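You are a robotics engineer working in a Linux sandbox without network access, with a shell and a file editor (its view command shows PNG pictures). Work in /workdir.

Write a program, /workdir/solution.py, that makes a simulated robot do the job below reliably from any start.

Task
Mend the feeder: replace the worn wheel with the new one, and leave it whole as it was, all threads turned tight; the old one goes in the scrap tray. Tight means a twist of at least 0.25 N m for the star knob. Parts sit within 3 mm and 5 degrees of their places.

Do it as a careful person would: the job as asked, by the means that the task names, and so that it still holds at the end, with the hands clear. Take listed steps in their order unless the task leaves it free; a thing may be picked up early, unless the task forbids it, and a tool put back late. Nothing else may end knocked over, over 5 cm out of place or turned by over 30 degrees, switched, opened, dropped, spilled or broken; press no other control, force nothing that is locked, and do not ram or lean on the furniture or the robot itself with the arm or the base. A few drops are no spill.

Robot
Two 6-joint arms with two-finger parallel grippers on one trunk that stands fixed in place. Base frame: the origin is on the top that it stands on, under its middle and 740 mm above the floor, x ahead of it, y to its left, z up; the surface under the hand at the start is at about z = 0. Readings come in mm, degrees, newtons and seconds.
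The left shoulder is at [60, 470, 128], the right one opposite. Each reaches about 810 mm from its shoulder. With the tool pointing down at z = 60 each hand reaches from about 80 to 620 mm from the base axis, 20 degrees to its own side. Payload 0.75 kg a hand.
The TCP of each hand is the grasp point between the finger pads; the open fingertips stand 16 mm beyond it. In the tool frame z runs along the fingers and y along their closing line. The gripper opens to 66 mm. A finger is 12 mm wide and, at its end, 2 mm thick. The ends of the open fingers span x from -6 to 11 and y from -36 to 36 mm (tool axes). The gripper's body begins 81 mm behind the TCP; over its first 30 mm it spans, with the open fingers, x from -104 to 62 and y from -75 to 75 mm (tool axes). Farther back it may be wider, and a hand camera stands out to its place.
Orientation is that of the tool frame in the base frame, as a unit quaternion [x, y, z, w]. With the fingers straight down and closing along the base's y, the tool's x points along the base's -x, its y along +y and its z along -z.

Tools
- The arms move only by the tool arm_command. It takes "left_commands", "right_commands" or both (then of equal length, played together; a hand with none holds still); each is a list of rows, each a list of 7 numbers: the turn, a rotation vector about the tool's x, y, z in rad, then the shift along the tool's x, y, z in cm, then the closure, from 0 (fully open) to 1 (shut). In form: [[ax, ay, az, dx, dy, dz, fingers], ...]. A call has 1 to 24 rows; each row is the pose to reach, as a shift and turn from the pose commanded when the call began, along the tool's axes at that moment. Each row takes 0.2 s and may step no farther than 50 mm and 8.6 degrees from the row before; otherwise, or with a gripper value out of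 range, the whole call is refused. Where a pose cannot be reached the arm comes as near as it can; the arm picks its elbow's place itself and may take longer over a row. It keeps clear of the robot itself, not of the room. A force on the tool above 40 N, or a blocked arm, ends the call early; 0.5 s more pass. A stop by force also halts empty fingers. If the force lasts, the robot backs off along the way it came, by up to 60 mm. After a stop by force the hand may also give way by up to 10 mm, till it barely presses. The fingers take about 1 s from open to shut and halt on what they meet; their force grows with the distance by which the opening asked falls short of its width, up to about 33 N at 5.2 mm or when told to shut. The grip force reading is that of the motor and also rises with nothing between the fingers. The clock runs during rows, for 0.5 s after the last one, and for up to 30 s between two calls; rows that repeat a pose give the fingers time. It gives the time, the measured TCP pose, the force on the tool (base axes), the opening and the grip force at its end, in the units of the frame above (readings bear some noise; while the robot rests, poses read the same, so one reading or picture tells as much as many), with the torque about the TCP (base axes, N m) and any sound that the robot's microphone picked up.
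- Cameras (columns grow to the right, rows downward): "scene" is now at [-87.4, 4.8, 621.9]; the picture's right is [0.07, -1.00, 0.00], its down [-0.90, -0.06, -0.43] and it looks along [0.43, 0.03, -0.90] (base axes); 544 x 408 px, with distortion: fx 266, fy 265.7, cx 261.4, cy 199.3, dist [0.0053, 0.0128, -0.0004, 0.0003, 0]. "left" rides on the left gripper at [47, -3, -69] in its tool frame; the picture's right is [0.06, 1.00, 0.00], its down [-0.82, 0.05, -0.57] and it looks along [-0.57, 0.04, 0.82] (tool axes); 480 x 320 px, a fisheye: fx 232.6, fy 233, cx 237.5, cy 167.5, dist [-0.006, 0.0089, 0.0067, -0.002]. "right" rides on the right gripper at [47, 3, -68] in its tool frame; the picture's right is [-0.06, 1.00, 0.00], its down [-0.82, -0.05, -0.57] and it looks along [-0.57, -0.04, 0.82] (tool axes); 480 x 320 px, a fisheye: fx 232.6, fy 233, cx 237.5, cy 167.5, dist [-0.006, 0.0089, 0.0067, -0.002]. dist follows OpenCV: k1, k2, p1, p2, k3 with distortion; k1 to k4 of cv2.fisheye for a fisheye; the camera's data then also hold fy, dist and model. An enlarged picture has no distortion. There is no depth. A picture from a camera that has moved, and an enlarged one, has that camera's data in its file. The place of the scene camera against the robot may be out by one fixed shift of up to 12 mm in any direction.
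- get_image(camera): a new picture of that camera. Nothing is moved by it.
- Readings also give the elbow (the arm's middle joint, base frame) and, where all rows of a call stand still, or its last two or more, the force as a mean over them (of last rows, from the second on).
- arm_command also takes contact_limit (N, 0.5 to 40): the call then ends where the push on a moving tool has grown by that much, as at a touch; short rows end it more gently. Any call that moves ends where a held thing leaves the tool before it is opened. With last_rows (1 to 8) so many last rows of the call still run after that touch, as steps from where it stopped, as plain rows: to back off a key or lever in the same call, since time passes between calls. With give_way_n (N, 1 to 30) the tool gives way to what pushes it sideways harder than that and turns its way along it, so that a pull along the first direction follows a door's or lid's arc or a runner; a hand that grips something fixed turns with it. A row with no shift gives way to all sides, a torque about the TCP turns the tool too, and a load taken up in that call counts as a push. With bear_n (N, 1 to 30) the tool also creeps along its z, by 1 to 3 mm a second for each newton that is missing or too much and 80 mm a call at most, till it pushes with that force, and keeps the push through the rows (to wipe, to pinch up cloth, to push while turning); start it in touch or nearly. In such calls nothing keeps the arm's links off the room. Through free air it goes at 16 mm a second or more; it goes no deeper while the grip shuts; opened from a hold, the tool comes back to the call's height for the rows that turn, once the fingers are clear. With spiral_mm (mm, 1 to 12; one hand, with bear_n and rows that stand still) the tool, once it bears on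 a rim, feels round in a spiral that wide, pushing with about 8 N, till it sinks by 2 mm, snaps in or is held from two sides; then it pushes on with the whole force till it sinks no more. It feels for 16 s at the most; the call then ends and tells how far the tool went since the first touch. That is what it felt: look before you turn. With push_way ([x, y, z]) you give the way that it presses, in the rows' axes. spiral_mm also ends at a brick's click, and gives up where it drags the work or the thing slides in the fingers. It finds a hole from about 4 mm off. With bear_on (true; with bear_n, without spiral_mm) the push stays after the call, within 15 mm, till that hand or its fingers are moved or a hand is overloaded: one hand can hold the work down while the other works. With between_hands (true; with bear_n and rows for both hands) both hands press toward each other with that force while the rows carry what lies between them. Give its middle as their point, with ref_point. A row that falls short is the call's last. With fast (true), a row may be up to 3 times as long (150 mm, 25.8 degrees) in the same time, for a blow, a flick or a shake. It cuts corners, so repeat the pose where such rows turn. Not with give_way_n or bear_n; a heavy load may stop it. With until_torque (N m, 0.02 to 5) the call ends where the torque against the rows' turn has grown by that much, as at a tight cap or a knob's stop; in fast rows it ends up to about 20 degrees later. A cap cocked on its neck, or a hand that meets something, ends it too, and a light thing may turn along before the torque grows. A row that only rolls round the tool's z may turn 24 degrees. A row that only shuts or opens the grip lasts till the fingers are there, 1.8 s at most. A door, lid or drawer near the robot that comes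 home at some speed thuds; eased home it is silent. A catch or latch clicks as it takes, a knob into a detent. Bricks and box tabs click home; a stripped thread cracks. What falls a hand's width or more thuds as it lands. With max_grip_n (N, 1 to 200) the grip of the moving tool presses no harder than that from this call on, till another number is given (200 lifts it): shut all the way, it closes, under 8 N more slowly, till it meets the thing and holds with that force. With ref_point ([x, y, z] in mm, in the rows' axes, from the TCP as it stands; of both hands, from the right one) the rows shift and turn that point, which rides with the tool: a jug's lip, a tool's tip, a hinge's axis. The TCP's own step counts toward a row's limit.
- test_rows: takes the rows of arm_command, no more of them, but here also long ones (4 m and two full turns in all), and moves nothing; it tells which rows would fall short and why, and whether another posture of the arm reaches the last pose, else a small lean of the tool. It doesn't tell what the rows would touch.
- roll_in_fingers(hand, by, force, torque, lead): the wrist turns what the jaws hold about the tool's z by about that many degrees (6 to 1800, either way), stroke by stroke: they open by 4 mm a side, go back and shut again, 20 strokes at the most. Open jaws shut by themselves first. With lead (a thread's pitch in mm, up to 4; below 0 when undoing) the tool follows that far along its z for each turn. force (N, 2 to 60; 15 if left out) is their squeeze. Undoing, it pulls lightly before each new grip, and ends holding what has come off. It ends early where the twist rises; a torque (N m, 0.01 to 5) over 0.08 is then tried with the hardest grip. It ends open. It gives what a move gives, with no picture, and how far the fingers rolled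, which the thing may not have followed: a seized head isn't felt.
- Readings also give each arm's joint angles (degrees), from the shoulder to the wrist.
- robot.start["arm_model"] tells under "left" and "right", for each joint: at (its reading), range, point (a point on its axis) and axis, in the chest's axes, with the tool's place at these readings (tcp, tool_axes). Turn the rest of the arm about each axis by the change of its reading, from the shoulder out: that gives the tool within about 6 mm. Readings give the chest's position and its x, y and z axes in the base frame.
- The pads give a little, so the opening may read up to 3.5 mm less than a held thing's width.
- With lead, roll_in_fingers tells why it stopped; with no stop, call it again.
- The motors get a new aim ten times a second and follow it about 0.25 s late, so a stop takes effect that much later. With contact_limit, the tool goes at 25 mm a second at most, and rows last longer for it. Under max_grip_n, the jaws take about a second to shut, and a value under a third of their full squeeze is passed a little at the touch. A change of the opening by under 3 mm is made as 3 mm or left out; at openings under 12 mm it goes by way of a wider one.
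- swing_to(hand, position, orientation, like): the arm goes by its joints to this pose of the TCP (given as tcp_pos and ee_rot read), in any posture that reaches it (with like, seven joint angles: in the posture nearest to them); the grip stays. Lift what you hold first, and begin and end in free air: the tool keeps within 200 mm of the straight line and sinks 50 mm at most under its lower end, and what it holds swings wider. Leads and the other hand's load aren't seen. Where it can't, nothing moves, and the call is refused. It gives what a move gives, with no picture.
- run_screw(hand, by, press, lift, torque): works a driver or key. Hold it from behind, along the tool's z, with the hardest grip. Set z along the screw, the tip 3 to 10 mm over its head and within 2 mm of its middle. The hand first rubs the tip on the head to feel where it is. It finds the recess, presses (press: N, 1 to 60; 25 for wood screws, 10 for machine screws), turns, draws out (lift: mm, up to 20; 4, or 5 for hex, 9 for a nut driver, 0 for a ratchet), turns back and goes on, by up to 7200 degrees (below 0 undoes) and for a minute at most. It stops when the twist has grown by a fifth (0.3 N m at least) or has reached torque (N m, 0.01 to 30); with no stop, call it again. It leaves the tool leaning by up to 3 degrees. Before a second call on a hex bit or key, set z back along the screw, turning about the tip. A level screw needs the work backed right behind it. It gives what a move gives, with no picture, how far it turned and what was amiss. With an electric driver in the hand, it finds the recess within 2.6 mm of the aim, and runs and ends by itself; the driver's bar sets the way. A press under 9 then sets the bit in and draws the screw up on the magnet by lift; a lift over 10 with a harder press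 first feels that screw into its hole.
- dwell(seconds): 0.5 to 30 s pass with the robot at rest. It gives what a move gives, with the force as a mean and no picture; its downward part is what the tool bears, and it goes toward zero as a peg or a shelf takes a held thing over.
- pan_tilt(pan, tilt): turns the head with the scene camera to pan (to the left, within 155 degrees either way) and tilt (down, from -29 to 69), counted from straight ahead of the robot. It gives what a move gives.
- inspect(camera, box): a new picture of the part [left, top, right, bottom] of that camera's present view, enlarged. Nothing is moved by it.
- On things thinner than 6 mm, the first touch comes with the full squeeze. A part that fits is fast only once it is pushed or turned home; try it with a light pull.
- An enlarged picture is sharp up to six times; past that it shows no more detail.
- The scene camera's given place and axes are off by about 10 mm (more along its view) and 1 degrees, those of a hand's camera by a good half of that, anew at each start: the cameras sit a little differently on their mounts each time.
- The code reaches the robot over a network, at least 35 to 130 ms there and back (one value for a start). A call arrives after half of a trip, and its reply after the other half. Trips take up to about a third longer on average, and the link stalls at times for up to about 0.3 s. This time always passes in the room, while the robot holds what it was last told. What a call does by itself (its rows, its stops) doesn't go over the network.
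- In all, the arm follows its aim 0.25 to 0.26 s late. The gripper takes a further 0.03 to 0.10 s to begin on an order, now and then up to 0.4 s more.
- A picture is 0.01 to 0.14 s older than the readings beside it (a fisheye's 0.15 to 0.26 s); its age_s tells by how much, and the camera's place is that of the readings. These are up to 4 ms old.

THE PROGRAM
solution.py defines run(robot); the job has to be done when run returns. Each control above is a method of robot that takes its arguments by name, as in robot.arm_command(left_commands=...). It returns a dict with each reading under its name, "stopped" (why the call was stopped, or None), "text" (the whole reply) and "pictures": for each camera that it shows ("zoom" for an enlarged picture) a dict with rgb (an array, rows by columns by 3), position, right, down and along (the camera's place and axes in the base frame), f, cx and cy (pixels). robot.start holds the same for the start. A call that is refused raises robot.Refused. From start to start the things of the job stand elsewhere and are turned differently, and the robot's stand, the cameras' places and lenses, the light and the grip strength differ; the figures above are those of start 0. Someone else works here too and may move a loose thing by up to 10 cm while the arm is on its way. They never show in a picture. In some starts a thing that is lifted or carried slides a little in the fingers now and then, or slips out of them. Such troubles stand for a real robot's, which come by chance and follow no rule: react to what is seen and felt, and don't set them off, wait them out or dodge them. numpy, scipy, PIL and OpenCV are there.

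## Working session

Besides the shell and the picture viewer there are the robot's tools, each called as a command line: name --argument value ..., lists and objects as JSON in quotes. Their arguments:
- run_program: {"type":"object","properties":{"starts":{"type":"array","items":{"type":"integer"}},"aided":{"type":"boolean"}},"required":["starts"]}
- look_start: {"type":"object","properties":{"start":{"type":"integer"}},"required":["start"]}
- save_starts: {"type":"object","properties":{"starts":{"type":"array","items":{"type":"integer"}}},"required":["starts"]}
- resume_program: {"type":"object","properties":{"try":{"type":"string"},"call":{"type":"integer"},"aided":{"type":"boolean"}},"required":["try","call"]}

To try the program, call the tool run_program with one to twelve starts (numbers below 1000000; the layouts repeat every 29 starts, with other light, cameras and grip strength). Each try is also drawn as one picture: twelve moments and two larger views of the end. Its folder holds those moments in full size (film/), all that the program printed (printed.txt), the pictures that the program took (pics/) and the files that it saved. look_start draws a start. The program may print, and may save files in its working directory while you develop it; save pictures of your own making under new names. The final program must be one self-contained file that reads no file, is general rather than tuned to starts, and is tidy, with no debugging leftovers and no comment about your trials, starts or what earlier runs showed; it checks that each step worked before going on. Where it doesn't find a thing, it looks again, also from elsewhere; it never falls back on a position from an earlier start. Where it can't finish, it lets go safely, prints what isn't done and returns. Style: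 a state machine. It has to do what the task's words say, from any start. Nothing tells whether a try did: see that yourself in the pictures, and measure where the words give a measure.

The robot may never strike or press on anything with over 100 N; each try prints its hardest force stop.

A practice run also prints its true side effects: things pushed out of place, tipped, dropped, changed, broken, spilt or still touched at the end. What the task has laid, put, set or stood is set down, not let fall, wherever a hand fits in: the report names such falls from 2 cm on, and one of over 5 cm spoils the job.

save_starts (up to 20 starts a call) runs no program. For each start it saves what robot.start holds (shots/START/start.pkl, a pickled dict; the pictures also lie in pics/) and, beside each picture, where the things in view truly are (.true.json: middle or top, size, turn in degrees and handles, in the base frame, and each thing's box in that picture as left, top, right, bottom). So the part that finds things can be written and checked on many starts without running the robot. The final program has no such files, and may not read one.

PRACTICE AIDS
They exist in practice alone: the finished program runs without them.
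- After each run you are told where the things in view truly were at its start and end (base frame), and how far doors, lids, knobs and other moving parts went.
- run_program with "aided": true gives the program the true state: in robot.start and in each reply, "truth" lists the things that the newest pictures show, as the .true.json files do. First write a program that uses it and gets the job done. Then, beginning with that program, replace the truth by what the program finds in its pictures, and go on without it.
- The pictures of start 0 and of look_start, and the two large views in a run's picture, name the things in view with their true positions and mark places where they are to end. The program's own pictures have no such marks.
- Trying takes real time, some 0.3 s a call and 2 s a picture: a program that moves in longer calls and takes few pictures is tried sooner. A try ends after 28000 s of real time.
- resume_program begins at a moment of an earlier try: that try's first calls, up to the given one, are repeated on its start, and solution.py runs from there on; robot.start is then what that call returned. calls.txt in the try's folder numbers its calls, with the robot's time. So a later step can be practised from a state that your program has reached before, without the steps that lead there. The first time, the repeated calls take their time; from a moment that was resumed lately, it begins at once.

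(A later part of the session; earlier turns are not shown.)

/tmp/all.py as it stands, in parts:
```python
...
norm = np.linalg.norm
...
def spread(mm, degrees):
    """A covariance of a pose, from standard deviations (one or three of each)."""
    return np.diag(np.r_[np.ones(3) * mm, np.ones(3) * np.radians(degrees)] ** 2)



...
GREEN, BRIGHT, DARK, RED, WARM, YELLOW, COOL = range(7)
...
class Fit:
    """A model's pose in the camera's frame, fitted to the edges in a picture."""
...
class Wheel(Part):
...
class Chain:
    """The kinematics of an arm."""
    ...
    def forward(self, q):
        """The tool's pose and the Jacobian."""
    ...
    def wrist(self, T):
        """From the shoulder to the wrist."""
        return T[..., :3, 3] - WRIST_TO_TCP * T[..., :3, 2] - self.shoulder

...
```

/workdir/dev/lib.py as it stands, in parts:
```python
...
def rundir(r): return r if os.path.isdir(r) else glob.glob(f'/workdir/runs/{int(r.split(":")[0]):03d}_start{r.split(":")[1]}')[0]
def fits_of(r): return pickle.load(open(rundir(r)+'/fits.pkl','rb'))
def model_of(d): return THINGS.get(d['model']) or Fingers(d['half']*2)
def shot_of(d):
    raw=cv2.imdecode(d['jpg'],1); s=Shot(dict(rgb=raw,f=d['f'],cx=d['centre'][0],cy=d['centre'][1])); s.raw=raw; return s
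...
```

```bash
cd /workdir; ls runs | tail -5; grep -v "roll\|knob_height\|sees star" runs/015_start0/printed.txt | cut -c1-210 | head -150
```

```text
012_start0
013_start0
014_start0
015_start0
015_start1
== [0] clear_view  t=0s
   [4] regain_aim right [ 0.33 -1.53 -0.8   0.01  0.19  0.4 ] [ 0.04 -1.12 -0.4   0.   -0.11  0.01]
   [5] travel right [ 240.2 -479.2  230.   180. ] miss [ 3.3   0.1  -2.9   0.46  1.26 -0.34] J7 -3 stretch 350 gap 65.9
   [8] regain_aim left [ 0.38 -1.53 -0.31 -0.14 -0.01  0.22] [ 0.07 -1.15 -0.69  0.   -0.08 -0.05]
   [9] travel left [240.2 479.6 230.  180. ] miss [ 2.2   0.4  -6.   -0.34  1.83  0.23] J7 3 stretch 352 gap 65.9
== [9] survey  t=11s
    [11] #0 scene sees feeder 0.68/236 BAD off [ 3.02  2.09 -0.59 -0.72  0.18 -0.07] sd [0.24 0.09 0.43 0.18 0.2  0.08] exp 10.0 0.2s
    [12] #1 scene sees feeder 0.14/47 BAD off [ 8.26 -1.79  5.66  1.48  0.71 -4.33] sd [1.85 0.4  1.92 0.48 0.38 0.4 ] exp 10.0 0.2s
    [13] #2 scene sees feeder 0.11/38 BAD off [-15.11   4.89  -6.32   0.61   0.03   4.33] sd [7.1  2.06 5.62 0.48 0.49 0.51] exp 10.0 0.2s
    [14] #3 scene sees feeder 0.09/25 BAD off [-2.52 20.11 -0.95  0.83 -0.45 -5.16] sd [2.58 0.58 2.02 0.42 0.49 0.47] exp 10.0 0.2s
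   [14] find feeder False None
    [15] #4 scene sees scrap tray 0.92/187 off [-0.56 -6.1   5.89 -0.92  0.04 -0.59] sd [0.4  0.42 0.78 0.17 0.18 0.08] exp 10.0 0.1s
   [15] find scrap tray True [157.71 256.32   0.    89.41]
    [16] #5 scene sees new wheel 1.00/160 off [ -1.49  -0.55   2.06  -0.91   0.07 -39.74] sd [0.98 0.54 1.59 0.55 0.58 1.63] exp 10.0 0.1s
   [16] find new wheel True [ 259.64 -181.14    0.    -39.74]
== [16] search  t=16s
   [17] travel right [ 278.5 -377.5  100.  -135. ] miss [ 3.4   0.1   1.7  -0.11 -0.04  0.23] J7 -22 stretch 289 gap 65.9
    #6 fingers 1.00/131 [ 47.85   4.   -78.12]
   [19] travel right [ 170. -300.  190. -180.] miss [ 0.9  -0.6  -0.6  -0.    0.11  0.11] J7 58 stretch 331 gap 65.9
    [21] #7 right sees feeder 0.60/76 BAD off [ 0.26 15.66  9.28  3.4  -1.71 -3.32] sd [0.63 0.45 1.08 0.61 0.46 0.37] exp 10.0 0.2s
    [22] #8 right sees feeder 0.00/0 BAD off [ 0.   -0.    0.   -0.    0.   -7.37] sd [20. 20. 20.  5.  5.  5.] exp 10.0 0.0s
    [23] #9 right sees feeder 0.10/22 BAD off [1.04 9.69 5.87 0.04 1.31 2.88] sd [0.39 1.19 1.17 0.59 0.69 0.5 ] exp 10.0 0.2s
   [23] find feeder False None
   [24] travel right [ 300. -300.  190.  -90.] miss [-0.7  -0.1   2.2   0.   -0.16  0.  ] J7 -55 stretch 393 gap 65.9
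    [26] #10 right sees feeder 0.19/43 BAD off [-13.01   5.48   8.12   0.16   0.4   -5.67] sd [0.68 2.14 1.24 0.33 0.42 0.36] exp 10.0 0.2s
    [27] #11 right sees feeder 0.12/50 BAD off [-6.07 -3.23  6.21  0.34 -0.39 -4.98] sd [0.76 1.42 1.06 0.3  0.47 0.22] exp 10.0 0.2s
   [27] find feeder False None
   [28] travel right [ 280. -110.  190.  -45.] miss [ 0.6   0.4   4.6   0.57 -0.11 -0.33] J7 -77 stretch 495 gap 65.9
    [30] #12 right sees feeder 0.56/187 BAD off [-5.38  5.78 -1.03  1.08 -1.93 -3.28] sd [0.31 0.36 0.43 0.16 0.17 0.12] exp 10.0 0.2s
    [31] #13 right sees feeder 0.09/28 BAD off [ 4.79  1.18 -1.79 -0.65  0.18  2.48] sd [1.04 0.53 1.31 0.5  0.52 0.32] exp 10.0 0.2s
   [31] find feeder False None
   [32] travel right [ 170.  -90.  190. -135.] miss [-2.4  -4.3   3.    0.02  0.26  0.08] J7 29 stretch 476 gap 65.9
    [34] #14 right sees feeder 0.76/209 off [ 1.55  1.73  3.62  1.28 -1.34  2.68] sd [0.15 0.18 0.29 0.19 0.28 0.08] exp 10.0 0.2s
   [36] find feeder True [178.13   7.43   0.   -93.31]
== [36] undo_knob  t=41s
   [38] travel right [ 174.21  -60.46  157.8  -108.  ] miss [ 1.61  0.74 -2.5  -0.57  0.01  0.14] J7 3 stretch 482 gap 49.9
    [39] #17 right sees feeder 0.97/190 off [ 0.01 -2.3   2.72  1.24 -1.58 -0.06] sd [0.15 0.16 0.26 0.16 0.29 0.09] exp 23.3 0.2s
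   [40] travel right [ 174.21  -60.46  123.8  -108.  ] miss [-3.05 -3.36 -1.29 -0.59  0.26 -0.01] J7 2 stretch 460 gap 49.9
    [41] #18 right sees feeder 0.93/170 off [-0.35 -0.36 -0.12 -0.12 -0.07  0.1 ] sd [0.12 0.13 0.2  0.13 0.23 0.07] exp 1.3 0.1s
   [44] settle right [ 0.05  0.57 -0.22  0.1  -0.05 -0.14] F [ 0.  -3.4  1.3]
   [51] slide right left -0.3 push 8 [-0.45 -0.47  0.29  0.01 -0.09  0.19] F [0.2 1.1 3.9] drag [6.] [3.3 3.3 3.7]
    [52] #20 right sees feeder 0.88/150 off [-0.56  0.15  0.05  0.02  0.04  0.06] sd [0.12 0.12 0.18 0.12 0.23 0.08] exp 1.3 0.1s
   [62] settle right [-0.58  0.47  1.39  0.37  0.05 -0.16] F [ 3.7  8.1 -1.4]
   [73] settle right [-0.69 -0.63 -0.2  -0.17  0.23  0.25] F [ 1.1  2.2 -1.2]
   [79] settle right [-0.28 -0.64 -0.3  -0.2   0.06 -0.  ] F [0.5 2.6 1.1]
   [115] settle right [-0.37 -0.75  0.95 -0.13 -0.03  0.25] F [1.6 1.8 0.4]
   [121] settle right [ 0.74  0.25  0.84  0.16 -0.25 -0.01] F [ 0.7  2.3 -0.6]
   [152] settle right [ 0.55  0.65  0.65  0.26 -0.18 -0.11] F [-0.2  0.1 -0.9]
   [197] slide right left 19.7 push 5 [ 0.01  0.1  19.68  0.26  0.04  0.1 ] F [ -1.9  -6.3 -12.8] drag [6.] [3.3 3.3 3.7]
   [207] slide right left 19.6 push 6 [ 0.01 -0.   19.64  0.22 -0.07 -0.  ] F [ -1.   -1.2 -12.8] drag [6.] [3.3 3.3 3.7]
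   [215] slide right left 19.2 push 7 [ 0.   -0.   19.22 -0.   -0.   -0.25] F [ -1.8  -7.1 -13.1] drag [6.] [3.3 3.3 3.7]
   [225] slide right left 19.2 push 8 [ 0.    0.1  19.24  0.11 -0.04  0.11] F [ -0.7  -3.6 -15.8] drag [6.] [3.3 3.3 3.7]
   [233] settle right [0.54 0.47 2.17 0.22 0.07 0.14] F [ 0.8 -0.3 -4.7]
   [243] slide right left -2.9 push 9 [ 0.78 -0.75 -2.92 -0.44  0.12  0.18] F [ 1.3  6.7 -1.3] drag [4.3 5.  1.3] [3.3 3.3 3.7]
   [244] see_load [ -1.47  -0.27 -19.16  -0.15   0.55   0.  ] -14.2 gap 35.5
   [244] spot_for star knob [ 136. -216.    0. -160.] None
   [246] travel right [ 135.06 -216.9    41.17 -145.85] miss [-1.63 -3.17 -1.2  -0.44  0.02  0.27] J7 39 stretch 280 gap 35.5
   [247] see_load [ -1.49  -0.26 -19.17  -0.1    0.56   0.  ] -14.3 gap 35.5
   [258] slide right left 14.4 push 5 [ -0.05   0.01 -14.39  -0.24   0.06  -0.1 ] F [-2.3 -5.  13.5] drag [4.3 5.  1.3] [3.2 3.8 5.1]
== [262] survey  t=336s
   [263] travel right [ 240.2 -479.2  230.   180. ] miss [ 4.33  1.67  1.07 -0.12  0.21 -0.17] J7 -4 stretch 343 gap 46.0
    [265] #55 scene sees feeder 0.94/272 off [ -7.1  -17.31  -0.59  -0.69   0.21  -2.75] sd [0.23 0.09 0.41 0.14 0.15 0.07] exp 10.0 0.2s
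   [265] find feeder True [170.8   -9.87   0.   -96.06]
    [266] #56 scene sees scrap tray 0.92/187 off [-2.13 -2.28  5.61 -0.85  0.02 -0.01] sd [0.41 0.43 0.79 0.17 0.18 0.08] exp 10.0 0.1s
   [266] find scrap tray True [157.74 256.34   0.    89.4 ]
    [267] #57 scene sees new wheel 1.00/160 off [-1.14  0.58  2.07 -0.82  0.36 -0.01] sd [0.98 0.54 1.59 0.55 0.58 1.63] exp 10.0 0.1s
   [267] find new wheel True [ 259.63 -181.16    0.    -39.75]
   [268] find star knob True [ 126.34 -235.1     0.   -162.54]
== [268] lift_plate  t=342s
   [271] travel right [174.25  -5.71 157.3  173.94] miss [ 0.78 -0.72  2.92  0.05  0.15 -0.  ] J7 82 stretch 517 gap 35.1
    [272] #59 right sees feeder 0.95/218 off [ 9.47 15.88 -0.03 -0.4   0.35  2.8 ] sd [0.14 0.11 0.23 0.15 0.19 0.07] exp 8.3 0.2s
   [273] travel right [174.25  -5.71 121.3  173.94] miss [ 5.29  0.33  1.19  0.17 -0.04  0.34] J7 83 stretch 521 gap 35.1
    [274] #60 right sees feeder 0.91/182 off [-0.34 -0.08 -0.01 -0.13  0.09 -0.03] sd [0.14 0.1  0.19 0.13 0.18 0.08] exp 1.3 0.1s
   [277] settle right [ 0.11 -0.41  0.81 -0.05  0.14 -0.12] F [-0.6  3.5  2.3]
   [283] slide right left 0.4 push 8 [ 0.34 -0.49 -0.39 -0.05  0.04 -0.03] F [0.1 1.1 2.3] drag [4.3 5.  1.3] [2.9 3.1 3.8]
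   [283] settle right [ 0.34 -0.49 -0.39 -0.05  0.04 -0.03] F [0.1 1.1 2.3]
   [297] slide right left 0.7 push 16 [ 0.19 -0.02  0.69 -0.01 -0.02 -0.11] F [ 0.4  2.1 -6.3] drag [6.7 7.  6.3] [2.9 3.1 3.8]
    [298] #61 right sees bridge plate 0.81/71 off [ 0.38 -0.01  0.39  0.08  0.52 -0.11] sd [0.41 0.41 1.18 0.86 3.13 0.22] exp 2.0 0.2s
   [298] see_load [  2.62   4.47 -27.11  -0.03  -0.53   0.  ] 89.9 gap 24.2
   [298] spot_for bridge plate [ 296. -296.    0.    0.] None
   [300] travel right [ 291.51 -293.64   49.13  -89.89] miss [-0.08 -3.45  1.5   0.07 -0.17  0.07] J7 -53 stretch 319 gap 24.2
    [301] #62 right sees bridge plate 0.92/81 off [ 0.04 -0.03 -0.18 -0.67  0.04  0.02] sd [0.28 0.32 0.56 2.08 0.4  0.15] exp 2.0 0.1s
   [301] see_load [  2.66   4.51 -27.29  -0.08  -1.2    0.  ] 89.9 gap 24.2
   [311] slide right left 15.0 push 5 [ -0.59  -0.61 -14.96   0.12   0.16  -0.04] F [-0.7 -1.1 14.4] drag [6.7 7.  6.3] [2.4 1.9 6. ]
    [315] #63 right sees bridge plate 1.00/225 off [ 0.89 -0.44  0.93 -0.37 -0.84 -0.  ] sd [0.08 0.11 0.19 0.52 0.16 0.08] exp 8.7 0.1s
== [315] survey  t=392s
   [316] travel right [ 240.2 -479.2  230.   180. ] miss [ 2.12 -0.37  1.48  0.41  0.11 -0.16] J7 -3 stretch 349 gap 35.5
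    [318] #64 scene sees feeder 0.97/317 off [ 0.15  0.   -0.51 -0.68  0.26  0.01] sd [0.22 0.09 0.39 0.12 0.12 0.07] exp 10.0 0.1s
   [318] find feeder True [170.8   -9.87   0.   -96.06]
    [319] #65 scene sees scrap tray 0.92/187 off [-2.18 -2.3   5.63 -0.85  0.02  0.  ] sd [0.41 0.43 0.79 0.17 0.18 0.08] exp 10.0 0.1s
   [319] find scrap tray True [157.73 256.35   0.    89.41]
    [320] #66 scene sees new wheel 1.00/160 off [-1.1   0.61  2.04 -0.82  0.36 -0.03] sd [0.98 0.54 1.59 0.55 0.58 1.63] exp 10.0 0.1s
   [320] find new wheel True [ 259.65 -181.14    0.    -39.78]
    [321] #67 scene sees bridge plate 0.91/207 off [-3.65  1.51  6.84  0.28  0.76 -0.29] sd [1.49 1.19 2.38 0.52 0.42 0.21] exp 10.0 0.2s
   [321] find bridge plate True [ 295.33 -296.77    0.     -0.17]
   [322] find star knob True [ 126.43 -235.04    0.   -162.74]
== [322] scrap_wheel  t=399s
   [323] travel left [322. 408. 100. 180.] miss [-1.    0.4  -2.6   0.23  0.34 -0.  ] J7 -13 stretch 320 gap 65.9
    #69 fingers 1.00/130 [ 51.71  -9.08 -77.75]
   [325] travel left [174.97  15.23 124.7  113.94] miss [ 2.47  0.53  4.2  -0.54  0.22  0.37] J7 -10 stretch 509 gap 65.9
    [326] #70 left sees feeder 0.91/272 off [ 7.23 -0.44 -0.42 -0.47 -0.26 -0.52] sd [0.15 0.1  0.2  0.13 0.18 0.08] exp 21.7 0.3s
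   [327] travel left [174.97  15.23  88.7  113.94] miss [-0.02  0.66 -0.41  0.4  -0.01 -0.01] J7 -10 stretch 495 gap 65.9
    [328] #71 left sees feeder 0.86/247 off [ 0.38  0.22 -0.33 -0.03  0.05  0.09] sd [0.11 0.08 0.14 0.1  0.14 0.07] exp 1.2 0.1s
   [329] settle left [-0.63 -0.76  1.26  0.21 -0.01  0.08] F [-1.4  1.9  2. ]
   [334] slide left left -0.2 push 8 [ 0.16 -0.64  0.25 -0.11 -0.07 -0.18] F [ 0.5 -1.4  3.8] drag [6.] [2.9 3.5 3.8]
   [334] settle left [ 0.16 -0.64  0.25 -0.11 -0.07 -0.18] F [ 0.5 -1.4  3.8]
   [350] slide left left 0.2 push 16 [ 0.12  0.85  0.2   0.13 -0.22 -0.26] F [-1.6  8.2 -1.4] drag [6.2 5.3 5.1] [2.9 3.5 3.8]
    [351] #72 left sees worn wheel 0.96/138 off [ 0.32 -0.75  0.78 -0.19 -0.03 -0.08] sd [0.12 0.12 0.14 0.29 0.32 1.12] exp 2.0 0.1s
   [351] see_load [  2.18   0.01 -20.22   0.05   0.19   0.  ] 149.9 gap 50.7
   [352] travel left [159.3  254.74 124.21 134.49] miss [-0.71 -0.29 -3.16  0.45  0.34 -0.16] J7 -20 stretch 308 gap 50.7
    [353] #73 left sees scrap tray 0.99/131 off [ 6.93  3.72 -0.92 -0.22 -0.14  0.21] sd [0.18 0.13 0.25 0.42 0.32 0.08] exp 10.3 0.1s
   [354] travel left [166.27 258.72  46.21 134.7 ] miss [-1.78  0.28 -2.63  0.33  0.23 -0.04] J7 -18 stretch 265 gap 50.7
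    [355] #74 left sees worn wheel 0.63/86 BAD off [-0.02  0.06  0.    0.13  0.03 -0.01] sd [0.26 0.3  0.25 0.65 0.54 0.95] exp 2.0 0.1s
    [356] #75 left sees worn wheel 0.64/86 BAD off [-0.04  0.05 -0.01  0.14  0.05 -0.03] sd [0.27 0.31 0.27 0.67 0.54 0.95] exp 6.0 0.3s
Could not put the worn wheel in the scrap tray: the worn wheel has shifted in the fingers.
== [356] recover  t=438s
   [356] spot_for worn wheel [344. 312.   0. -40.] None
   [357] travel left [346.22 311.61  42.21 170.08] miss [-1.12 -1.55  0.31  0.16 -0.28 -0.59] J7 -19 stretch 350 gap 50.7
    [358] #76 left sees worn wheel 0.94/136 off [ 0.    0.   -0.03  0.02 -0.    0.02] sd [0.13 0.11 0.14 0.34 0.27 1.12] exp 2.0 0.1s
   [358] see_load [  2.18   0.01 -20.24   0.03   0.19   0.  ] 149.9 gap 50.7
   [366] slide left left 16.9 push 5 [ -0.8    0.39 -16.92   0.07   0.19   0.19] F [ 1.4 -2.1 12.6] drag [6.2 5.3 5.1] [2.5 2.  5.4]
    [370] #77 left sees worn wheel 1.00/159 off [-0.29  0.15  1.94  0.21  0.11 -0.21] sd [0.12 0.12 0.18 0.36 0.3  0.89] exp 9.3 0.1s
== [370] survey  t=453s
   [371] travel left [240.2 479.6 230.  180. ] miss [ 0.3   1.38 -3.09 -0.18  0.57  0.59] J7 3 stretch 355 gap 62.8
    [373] #78 scene sees feeder 0.97/336 off [ 0.14  0.01 -0.49 -0.68  0.27  0.  ] sd [0.21 0.09 0.39 0.13 0.12 0.07] exp 10.0 0.1s
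   [373] find feeder True [170.8   -9.87   0.   -96.06]
    [374] #79 scene sees scrap tray 0.91/186 off [-9.2  -6.42  5.84 -0.92  0.02 -0.22] sd [0.41 0.43 0.79 0.17 0.18 0.08] exp 10.0 0.1s
   [374] find scrap tray True [157.75 256.3    0.    89.39]
    [375] #80 scene sees new wheel 1.00/160 off [-1.13  0.59  2.05 -0.82  0.36 -0.01] sd [0.98 0.54 1.59 0.55 0.58 1.64] exp 10.0 0.1s
   [375] find new wheel True [ 259.64 -181.14    0.    -39.79]
    [376] #81 scene sees worn wheel 0.99/159 off [-6.13  1.61 -5.1  -0.64  0.32  0.16] sd [1.39 1.04 1.9  0.53 0.56 1.76] exp 10.0 0.1s
   [376] find worn wheel True [335.61 310.66   0.   -40.21]
    [377] #82 scene sees bridge plate 0.92/209 off [-4.22  3.33  6.88  0.27  0.76  0.  ] sd [1.48 1.18 2.37 0.52 0.41 0.21] exp 10.0 0.2s
   [377] find bridge plate True [ 295.27 -296.71    0.     -0.17]
   [378] find star knob True [ 126.46 -235.      0.   -162.66]
== [378] scrap_wheel  t=459s
   [380] travel left [338.56 310.13  91.   169.79] miss [-1.41 -0.98  1.44  0.37 -0.14 -0.22] J7 -19 stretch 363 gap 65.5
    [381] #84 left sees worn wheel 1.00/158 off [ 9.57  0.56 -0.08 -0.06 -0.07 -0.03] sd [0.13 0.13 0.22 0.37 0.32 0.92] exp 11.6 0.1s
   [382] travel left [348.03 310.78  55.   169.76] miss [-1.55  0.09  1.25 -0.11  0.08 -0.14] J7 -19 stretch 356 gap 65.5
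    [383] #85 left sees worn wheel 1.00/158 off [ 0.34  0.3  -0.57  0.13 -0.02  0.12] sd [0.12 0.13 0.17 0.37 0.3  0.9 ] exp 8.6 0.1s
   [384] settle left [-0.52 -0.27  0.53 -0.03  0.17  0.09] F [ 2.1 -0.8  3.1]
   [390] slide left left 0.3 push 8 [-0.31  0.11 -0.25 -0.04  0.06 -0.14] F [0.6 0.5 2. ] drag [6.2 5.3 5.1] [3.8 4.1 3.6]
   [390] settle left [-0.31  0.11 -0.25 -0.04  0.06 -0.14] F [0.6 0.5 2. ]
   [395] slide left left 0.2 push 16 [-0.81  0.1   0.19 -0.1   0.12  0.11] F [-0.3  0.7 -6.6] drag [3.6 5.9 6.6] [3.8 4.1 3.6]
    [396] #86 left sees worn wheel 0.98/141 off [ 0.85 -0.15  1.2  -0.08 -0.37 -0.49] sd [0.13 0.11 0.14 0.33 0.26 0.93] exp 2.0 0.1s
   [396] see_load [  2.14  -0.01 -19.79   0.01   0.38   0.  ] 149.5 gap 50.7
   [397] travel left [159.7  255.15 123.78 149.88] miss [-2.65 -0.98 -0.07  0.01 -0.03 -0.44] J7 -35 stretch 308 gap 50.7
    [398] #87 left sees scrap tray 0.98/127 off [ 7.57  4.   -0.96 -0.16  0.02  0.15] sd [0.19 0.11 0.22 0.44 0.3  0.07] exp 10.8 0.1s
   [399] travel left [167.4  259.34  45.78 150.04] miss [ 1.11  1.74 -1.55  0.17  0.16 -0.41] J7 -34 stretch 265 gap 50.7
    [400] #88 left sees worn wheel 0.66/92 BAD off [ 0.01  0.03 -0.    0.09  0.    0.  ] sd [0.26 0.21 0.23 0.55 0.53 0.94] exp 2.0 0.1s
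```

View /workdir/start0/pics/000_scene.png

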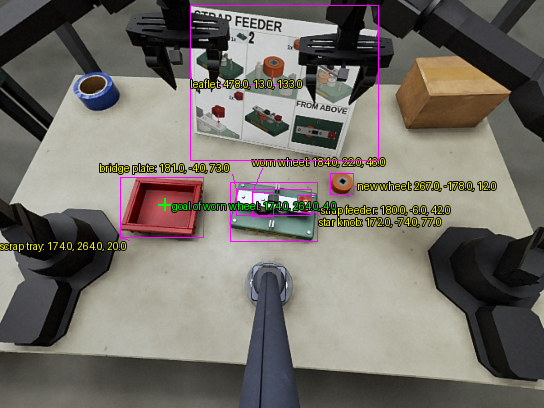

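```bash
cd /workdir; cat > /tmp/t1.py <<'EOF'
exec(open('/workdir/dev/lib.py').read())
for r in ('15:0','15:1'):
    F=fits_of(r)
    for i,d in enumerate(F):
        if 'wheel' in d['model'] and (d['tag']!='scene' or d['good']):
            m=model_of(d); s=shot_of(d); out=[]
            for kind in (WARM,YELLOW):
                class M(Wheel):
                    def outline(self,eye):
                        o=Wheel.outline(self,eye); o[o[:,9]==WARM,9]=kind; return o
                f=Fit(M('x',None),s,d['T'],d['T'],spread(20,5),d['blockers'],1.5); out.append(f'{f.share:.2f}/{f.count}')
            print(r,i,d['tag'],d['model'],out)
EOF
python3 /tmp/t1.py | awk '{k=$1$3$4$6$7} !(k in s){s[k]=1;print}' | head -60; cat dev/lag.py
```

```text
15:0 5 scene new wheel ['1.00/160', '1.00/160']
15:0 72 left worn wheel ['0.96/138', '0.94/136']
15:0 74 left worn wheel ['0.63/86', '0.96/138']
15:0 75 left worn wheel ['0.64/86', '0.94/135']
15:0 76 left worn wheel ['0.94/136', '0.93/134']
15:0 77 left worn wheel ['1.00/159', '0.96/153']
15:0 81 scene worn wheel ['0.99/159', '0.92/148']
15:0 84 left worn wheel ['1.00/158', '0.96/151']
15:0 86 left worn wheel ['0.98/141', '0.96/137']
15:0 88 left worn wheel ['0.66/93', '0.93/132']
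15:0 89 left worn wheel ['0.67/94', '0.94/133']
15:0 90 left worn wheel ['0.90/131', '0.88/128']
15:0 91 left worn wheel ['1.00/159', '0.97/154']
15:0 95 scene worn wheel ['0.99/158', '0.94/151']
15:0 98 left worn wheel ['1.00/160', '0.96/154']
15:0 99 left worn wheel ['1.00/158', '0.95/151']
15:0 100 left worn wheel ['0.95/139', '0.89/130']
15:0 102 left worn wheel ['0.62/86', '0.98/142']
15:0 103 left worn wheel ['0.63/88', '0.97/141']
15:0 104 left worn wheel ['0.99/144', '0.95/139']
15:0 105 left worn wheel ['1.00/158', '0.94/149']
15:0 109 scene worn wheel ['0.99/159', '0.96/154']
15:0 112 left worn wheel ['1.00/158', '0.93/148']
15:0 113 left worn wheel ['1.00/158', '0.97/154']
15:0 114 left worn wheel ['0.98/141', '0.94/135']
15:0 116 left worn wheel ['0.63/87', '0.96/138']
15:0 117 left worn wheel ['0.65/90', '0.97/138']
15:0 118 left worn wheel ['0.95/137', '0.93/135']
15:0 123 scene worn wheel ['0.99/159', '0.93/150']
15:0 128 left worn wheel ['0.99/144', '0.97/139']
15:0 130 left worn wheel ['0.65/90', '0.95/136']
15:0 131 left worn wheel ['0.65/91', '0.98/141']
15:1 3 scene new wheel ['1.00/160', '1.00/160']
exec(open('/workdir/dev/lib.py').read())
L=pickle.load(open(rundir(sys.argv[1])+'/log.pkl','rb')); a,b=int(sys.argv[2]),int(sys.argv[3]); last={}
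for c,side,q,lag,f,sag,band,T,op,known in L:
    if a<=c<=b and side in last: print(c,side[0],'dq',np.degrees(q-last[side]),'lag',np.degrees(lag),'F',f[:3].round(0),'xyz',T[:3,3].round(1))
    last[side]=q
```

```bash
cd /workdir; cat > /tmp/t2.py <<'EOF'
exec(open('/workdir/dev/lib.py').read())
for r in ('15:0','15:1'):
    L=pickle.load(open(rundir(r)+'/log.pkl','rb'))
    st=pickle.load(open(f'/workdir/shots/{r.split(":")[1]}/start.pkl','rb'))
    for side in ('right','left'):
        ch=Chain(st['arm_model'][side],st['chest position'])
        l=[x for x in L if x[1]==side]
        rows=[]
        for a,b in zip(l,l[1:]):
            dq=np.degrees(b[2]-a[2]); 
            if not b[9] or b[8]<0: continue
            T=ch.forward(b[2])[0]; w=ch.wrist(T)
            rows.append(np.r_[dq,np.degrees(b[3]),norm(w[:2]),b[4][:3],np.degrees(b[2][1:3])])
        R=np.array(rows)
        if len(R)<20: continue
        slow=(np.abs(R[:,:6]).max(1)<4)&(norm(R[:,13:16],axis=1)<11)
        print(r,side,len(R),slow.sum())
        for j in range(6):
            txt=f' J{j}'
            for lo,hi in ((150,380),(380,650)):
                for sg in (1,-1):
                    m=slow&(sg*R[:,j]>0.12)&(R[:,12]>lo)&(R[:,12]<=hi)
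                    txt+=f' | {"+" if sg>0 else "-"} n={m.sum():3d} '+(f'{np.median(R[m,6+j]):5.2f} sd {np.std(R[m,6+j]):.2f} r{np.median(R[m,12]):.0f}' if m.sum() else ' '*18)
            print(txt)
EOF
python3 /tmp/t2.py
```

```text
15:0 right 235 150
 J0 | + n=  2  0.13 sd 0.03 r254 | - n=  3 -0.44 sd 0.59 r290 | + n=  6  0.13 sd 0.11 r413 | - n= 12 -0.22 sd 0.17 r413
 J1 | + n= 14 -0.12 sd 0.18 r253 | - n=  1 -0.45 sd 0.00 r252 | + n= 11 -0.41 sd 0.12 r485 | - n=  9 -1.79 sd 0.38 r414
 J2 | + n= 11 -0.06 sd 0.22 r253 | - n=  1 -1.18 sd 0.00 r163 | + n= 20 -0.36 sd 0.19 r414 | - n= 20 -0.67 sd 0.18 r415
 J3 | + n=  3 -0.09 sd 0.11 r253 | - n=  5  0.09 sd 0.22 r253 | + n= 26 -0.02 sd 0.15 r413 | - n= 19  0.09 sd 0.13 r414
 J4 | + n=  1 -0.24 sd 0.00 r163 | - n= 20 -0.06 sd 0.20 r254 | + n= 32 -0.05 sd 0.30 r414 | - n= 30  0.04 sd 0.24 r413
 J5 | + n=  5 -0.22 sd 0.16 r253 | - n=  9 -0.11 sd 0.41 r254 | + n= 44  0.15 sd 0.21 r413 | - n= 33 -0.37 sd 0.16 r413
15:0 left 173 132
 J0 | + n=  8  0.30 sd 0.21 r337 | - n=  6 -0.14 sd 0.18 r301 | + n=  0                    | - n=  1 -0.20 sd 0.00 r467
 J1 | + n= 67 -0.22 sd 0.16 r332 | - n= 15 -1.44 sd 0.30 r337 | + n=  7 -0.46 sd 0.13 r469 | - n=  7 -1.87 sd 0.16 r468
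 J2 | + n= 51 -0.14 sd 0.17 r332 | - n= 17 -0.84 sd 0.10 r338 | + n=  6 -0.12 sd 0.32 r468 | - n= 10 -1.03 sd 0.36 r469
 J3 | + n= 17 -0.04 sd 0.12 r337 | - n= 23  0.06 sd 0.14 r334 | + n=  4  0.00 sd 0.20 r468 | - n=  6  0.02 sd 0.16 r469
 J4 | + n= 22 -0.03 sd 0.17 r337 | - n= 70 -0.08 sd 0.22 r332 | + n= 12  0.18 sd 0.27 r469 | - n=  6 -0.14 sd 0.27 r469
 J5 | + n= 20  0.00 sd 0.18 r335 | - n= 18  0.14 sd 0.21 r335 | + n=  2 -0.13 sd 0.03 r469 | - n=  5  0.01 sd 0.05 r468
15:1 right 37 0
 J0 | + n=  0                    | - n=  0                    | + n=  0                    | - n=  0                   
 J1 | + n=  0                    | - n=  0                    | + n=  0                    | - n=  0                   
 J2 | + n=  0                    | - n=  0                    | + n=  0                    | - n=  0                   
 J3 | + n=  0                    | - n=  0                    | + n=  0                    | - n=  0                   
 J4 | + n=  0                    | - n=  0                    | + n=  0                    | - n=  0                   
 J5 | + n=  0                    | - n=  0                    | + n=  0                    | - n=  0                   
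15:1 left 46 5
 J0 | + n=  0                    | - n=  0                    | + n=  0                    | - n=  0                   
 J1 | + n=  0                    | - n=  0                    | + n=  0                    | - n=  0                   
 J2 | + n=  0                    | - n=  0                    | + n=  0                    | - n=  0                   
 J3 | + n=  1 -0.17 sd 0.00 r349 | - n=  1  0.12 sd 0.00 r350 | + n=  0                    | - n=  0                   
 J4 | + n=  0                    | - n=  1  0.23 sd 0.00 r349 | + n=  0                    | - n=  0                   
 J5 | + n=  0                    | - n=  0                    | + n=  0                    | - n=  0                   
```

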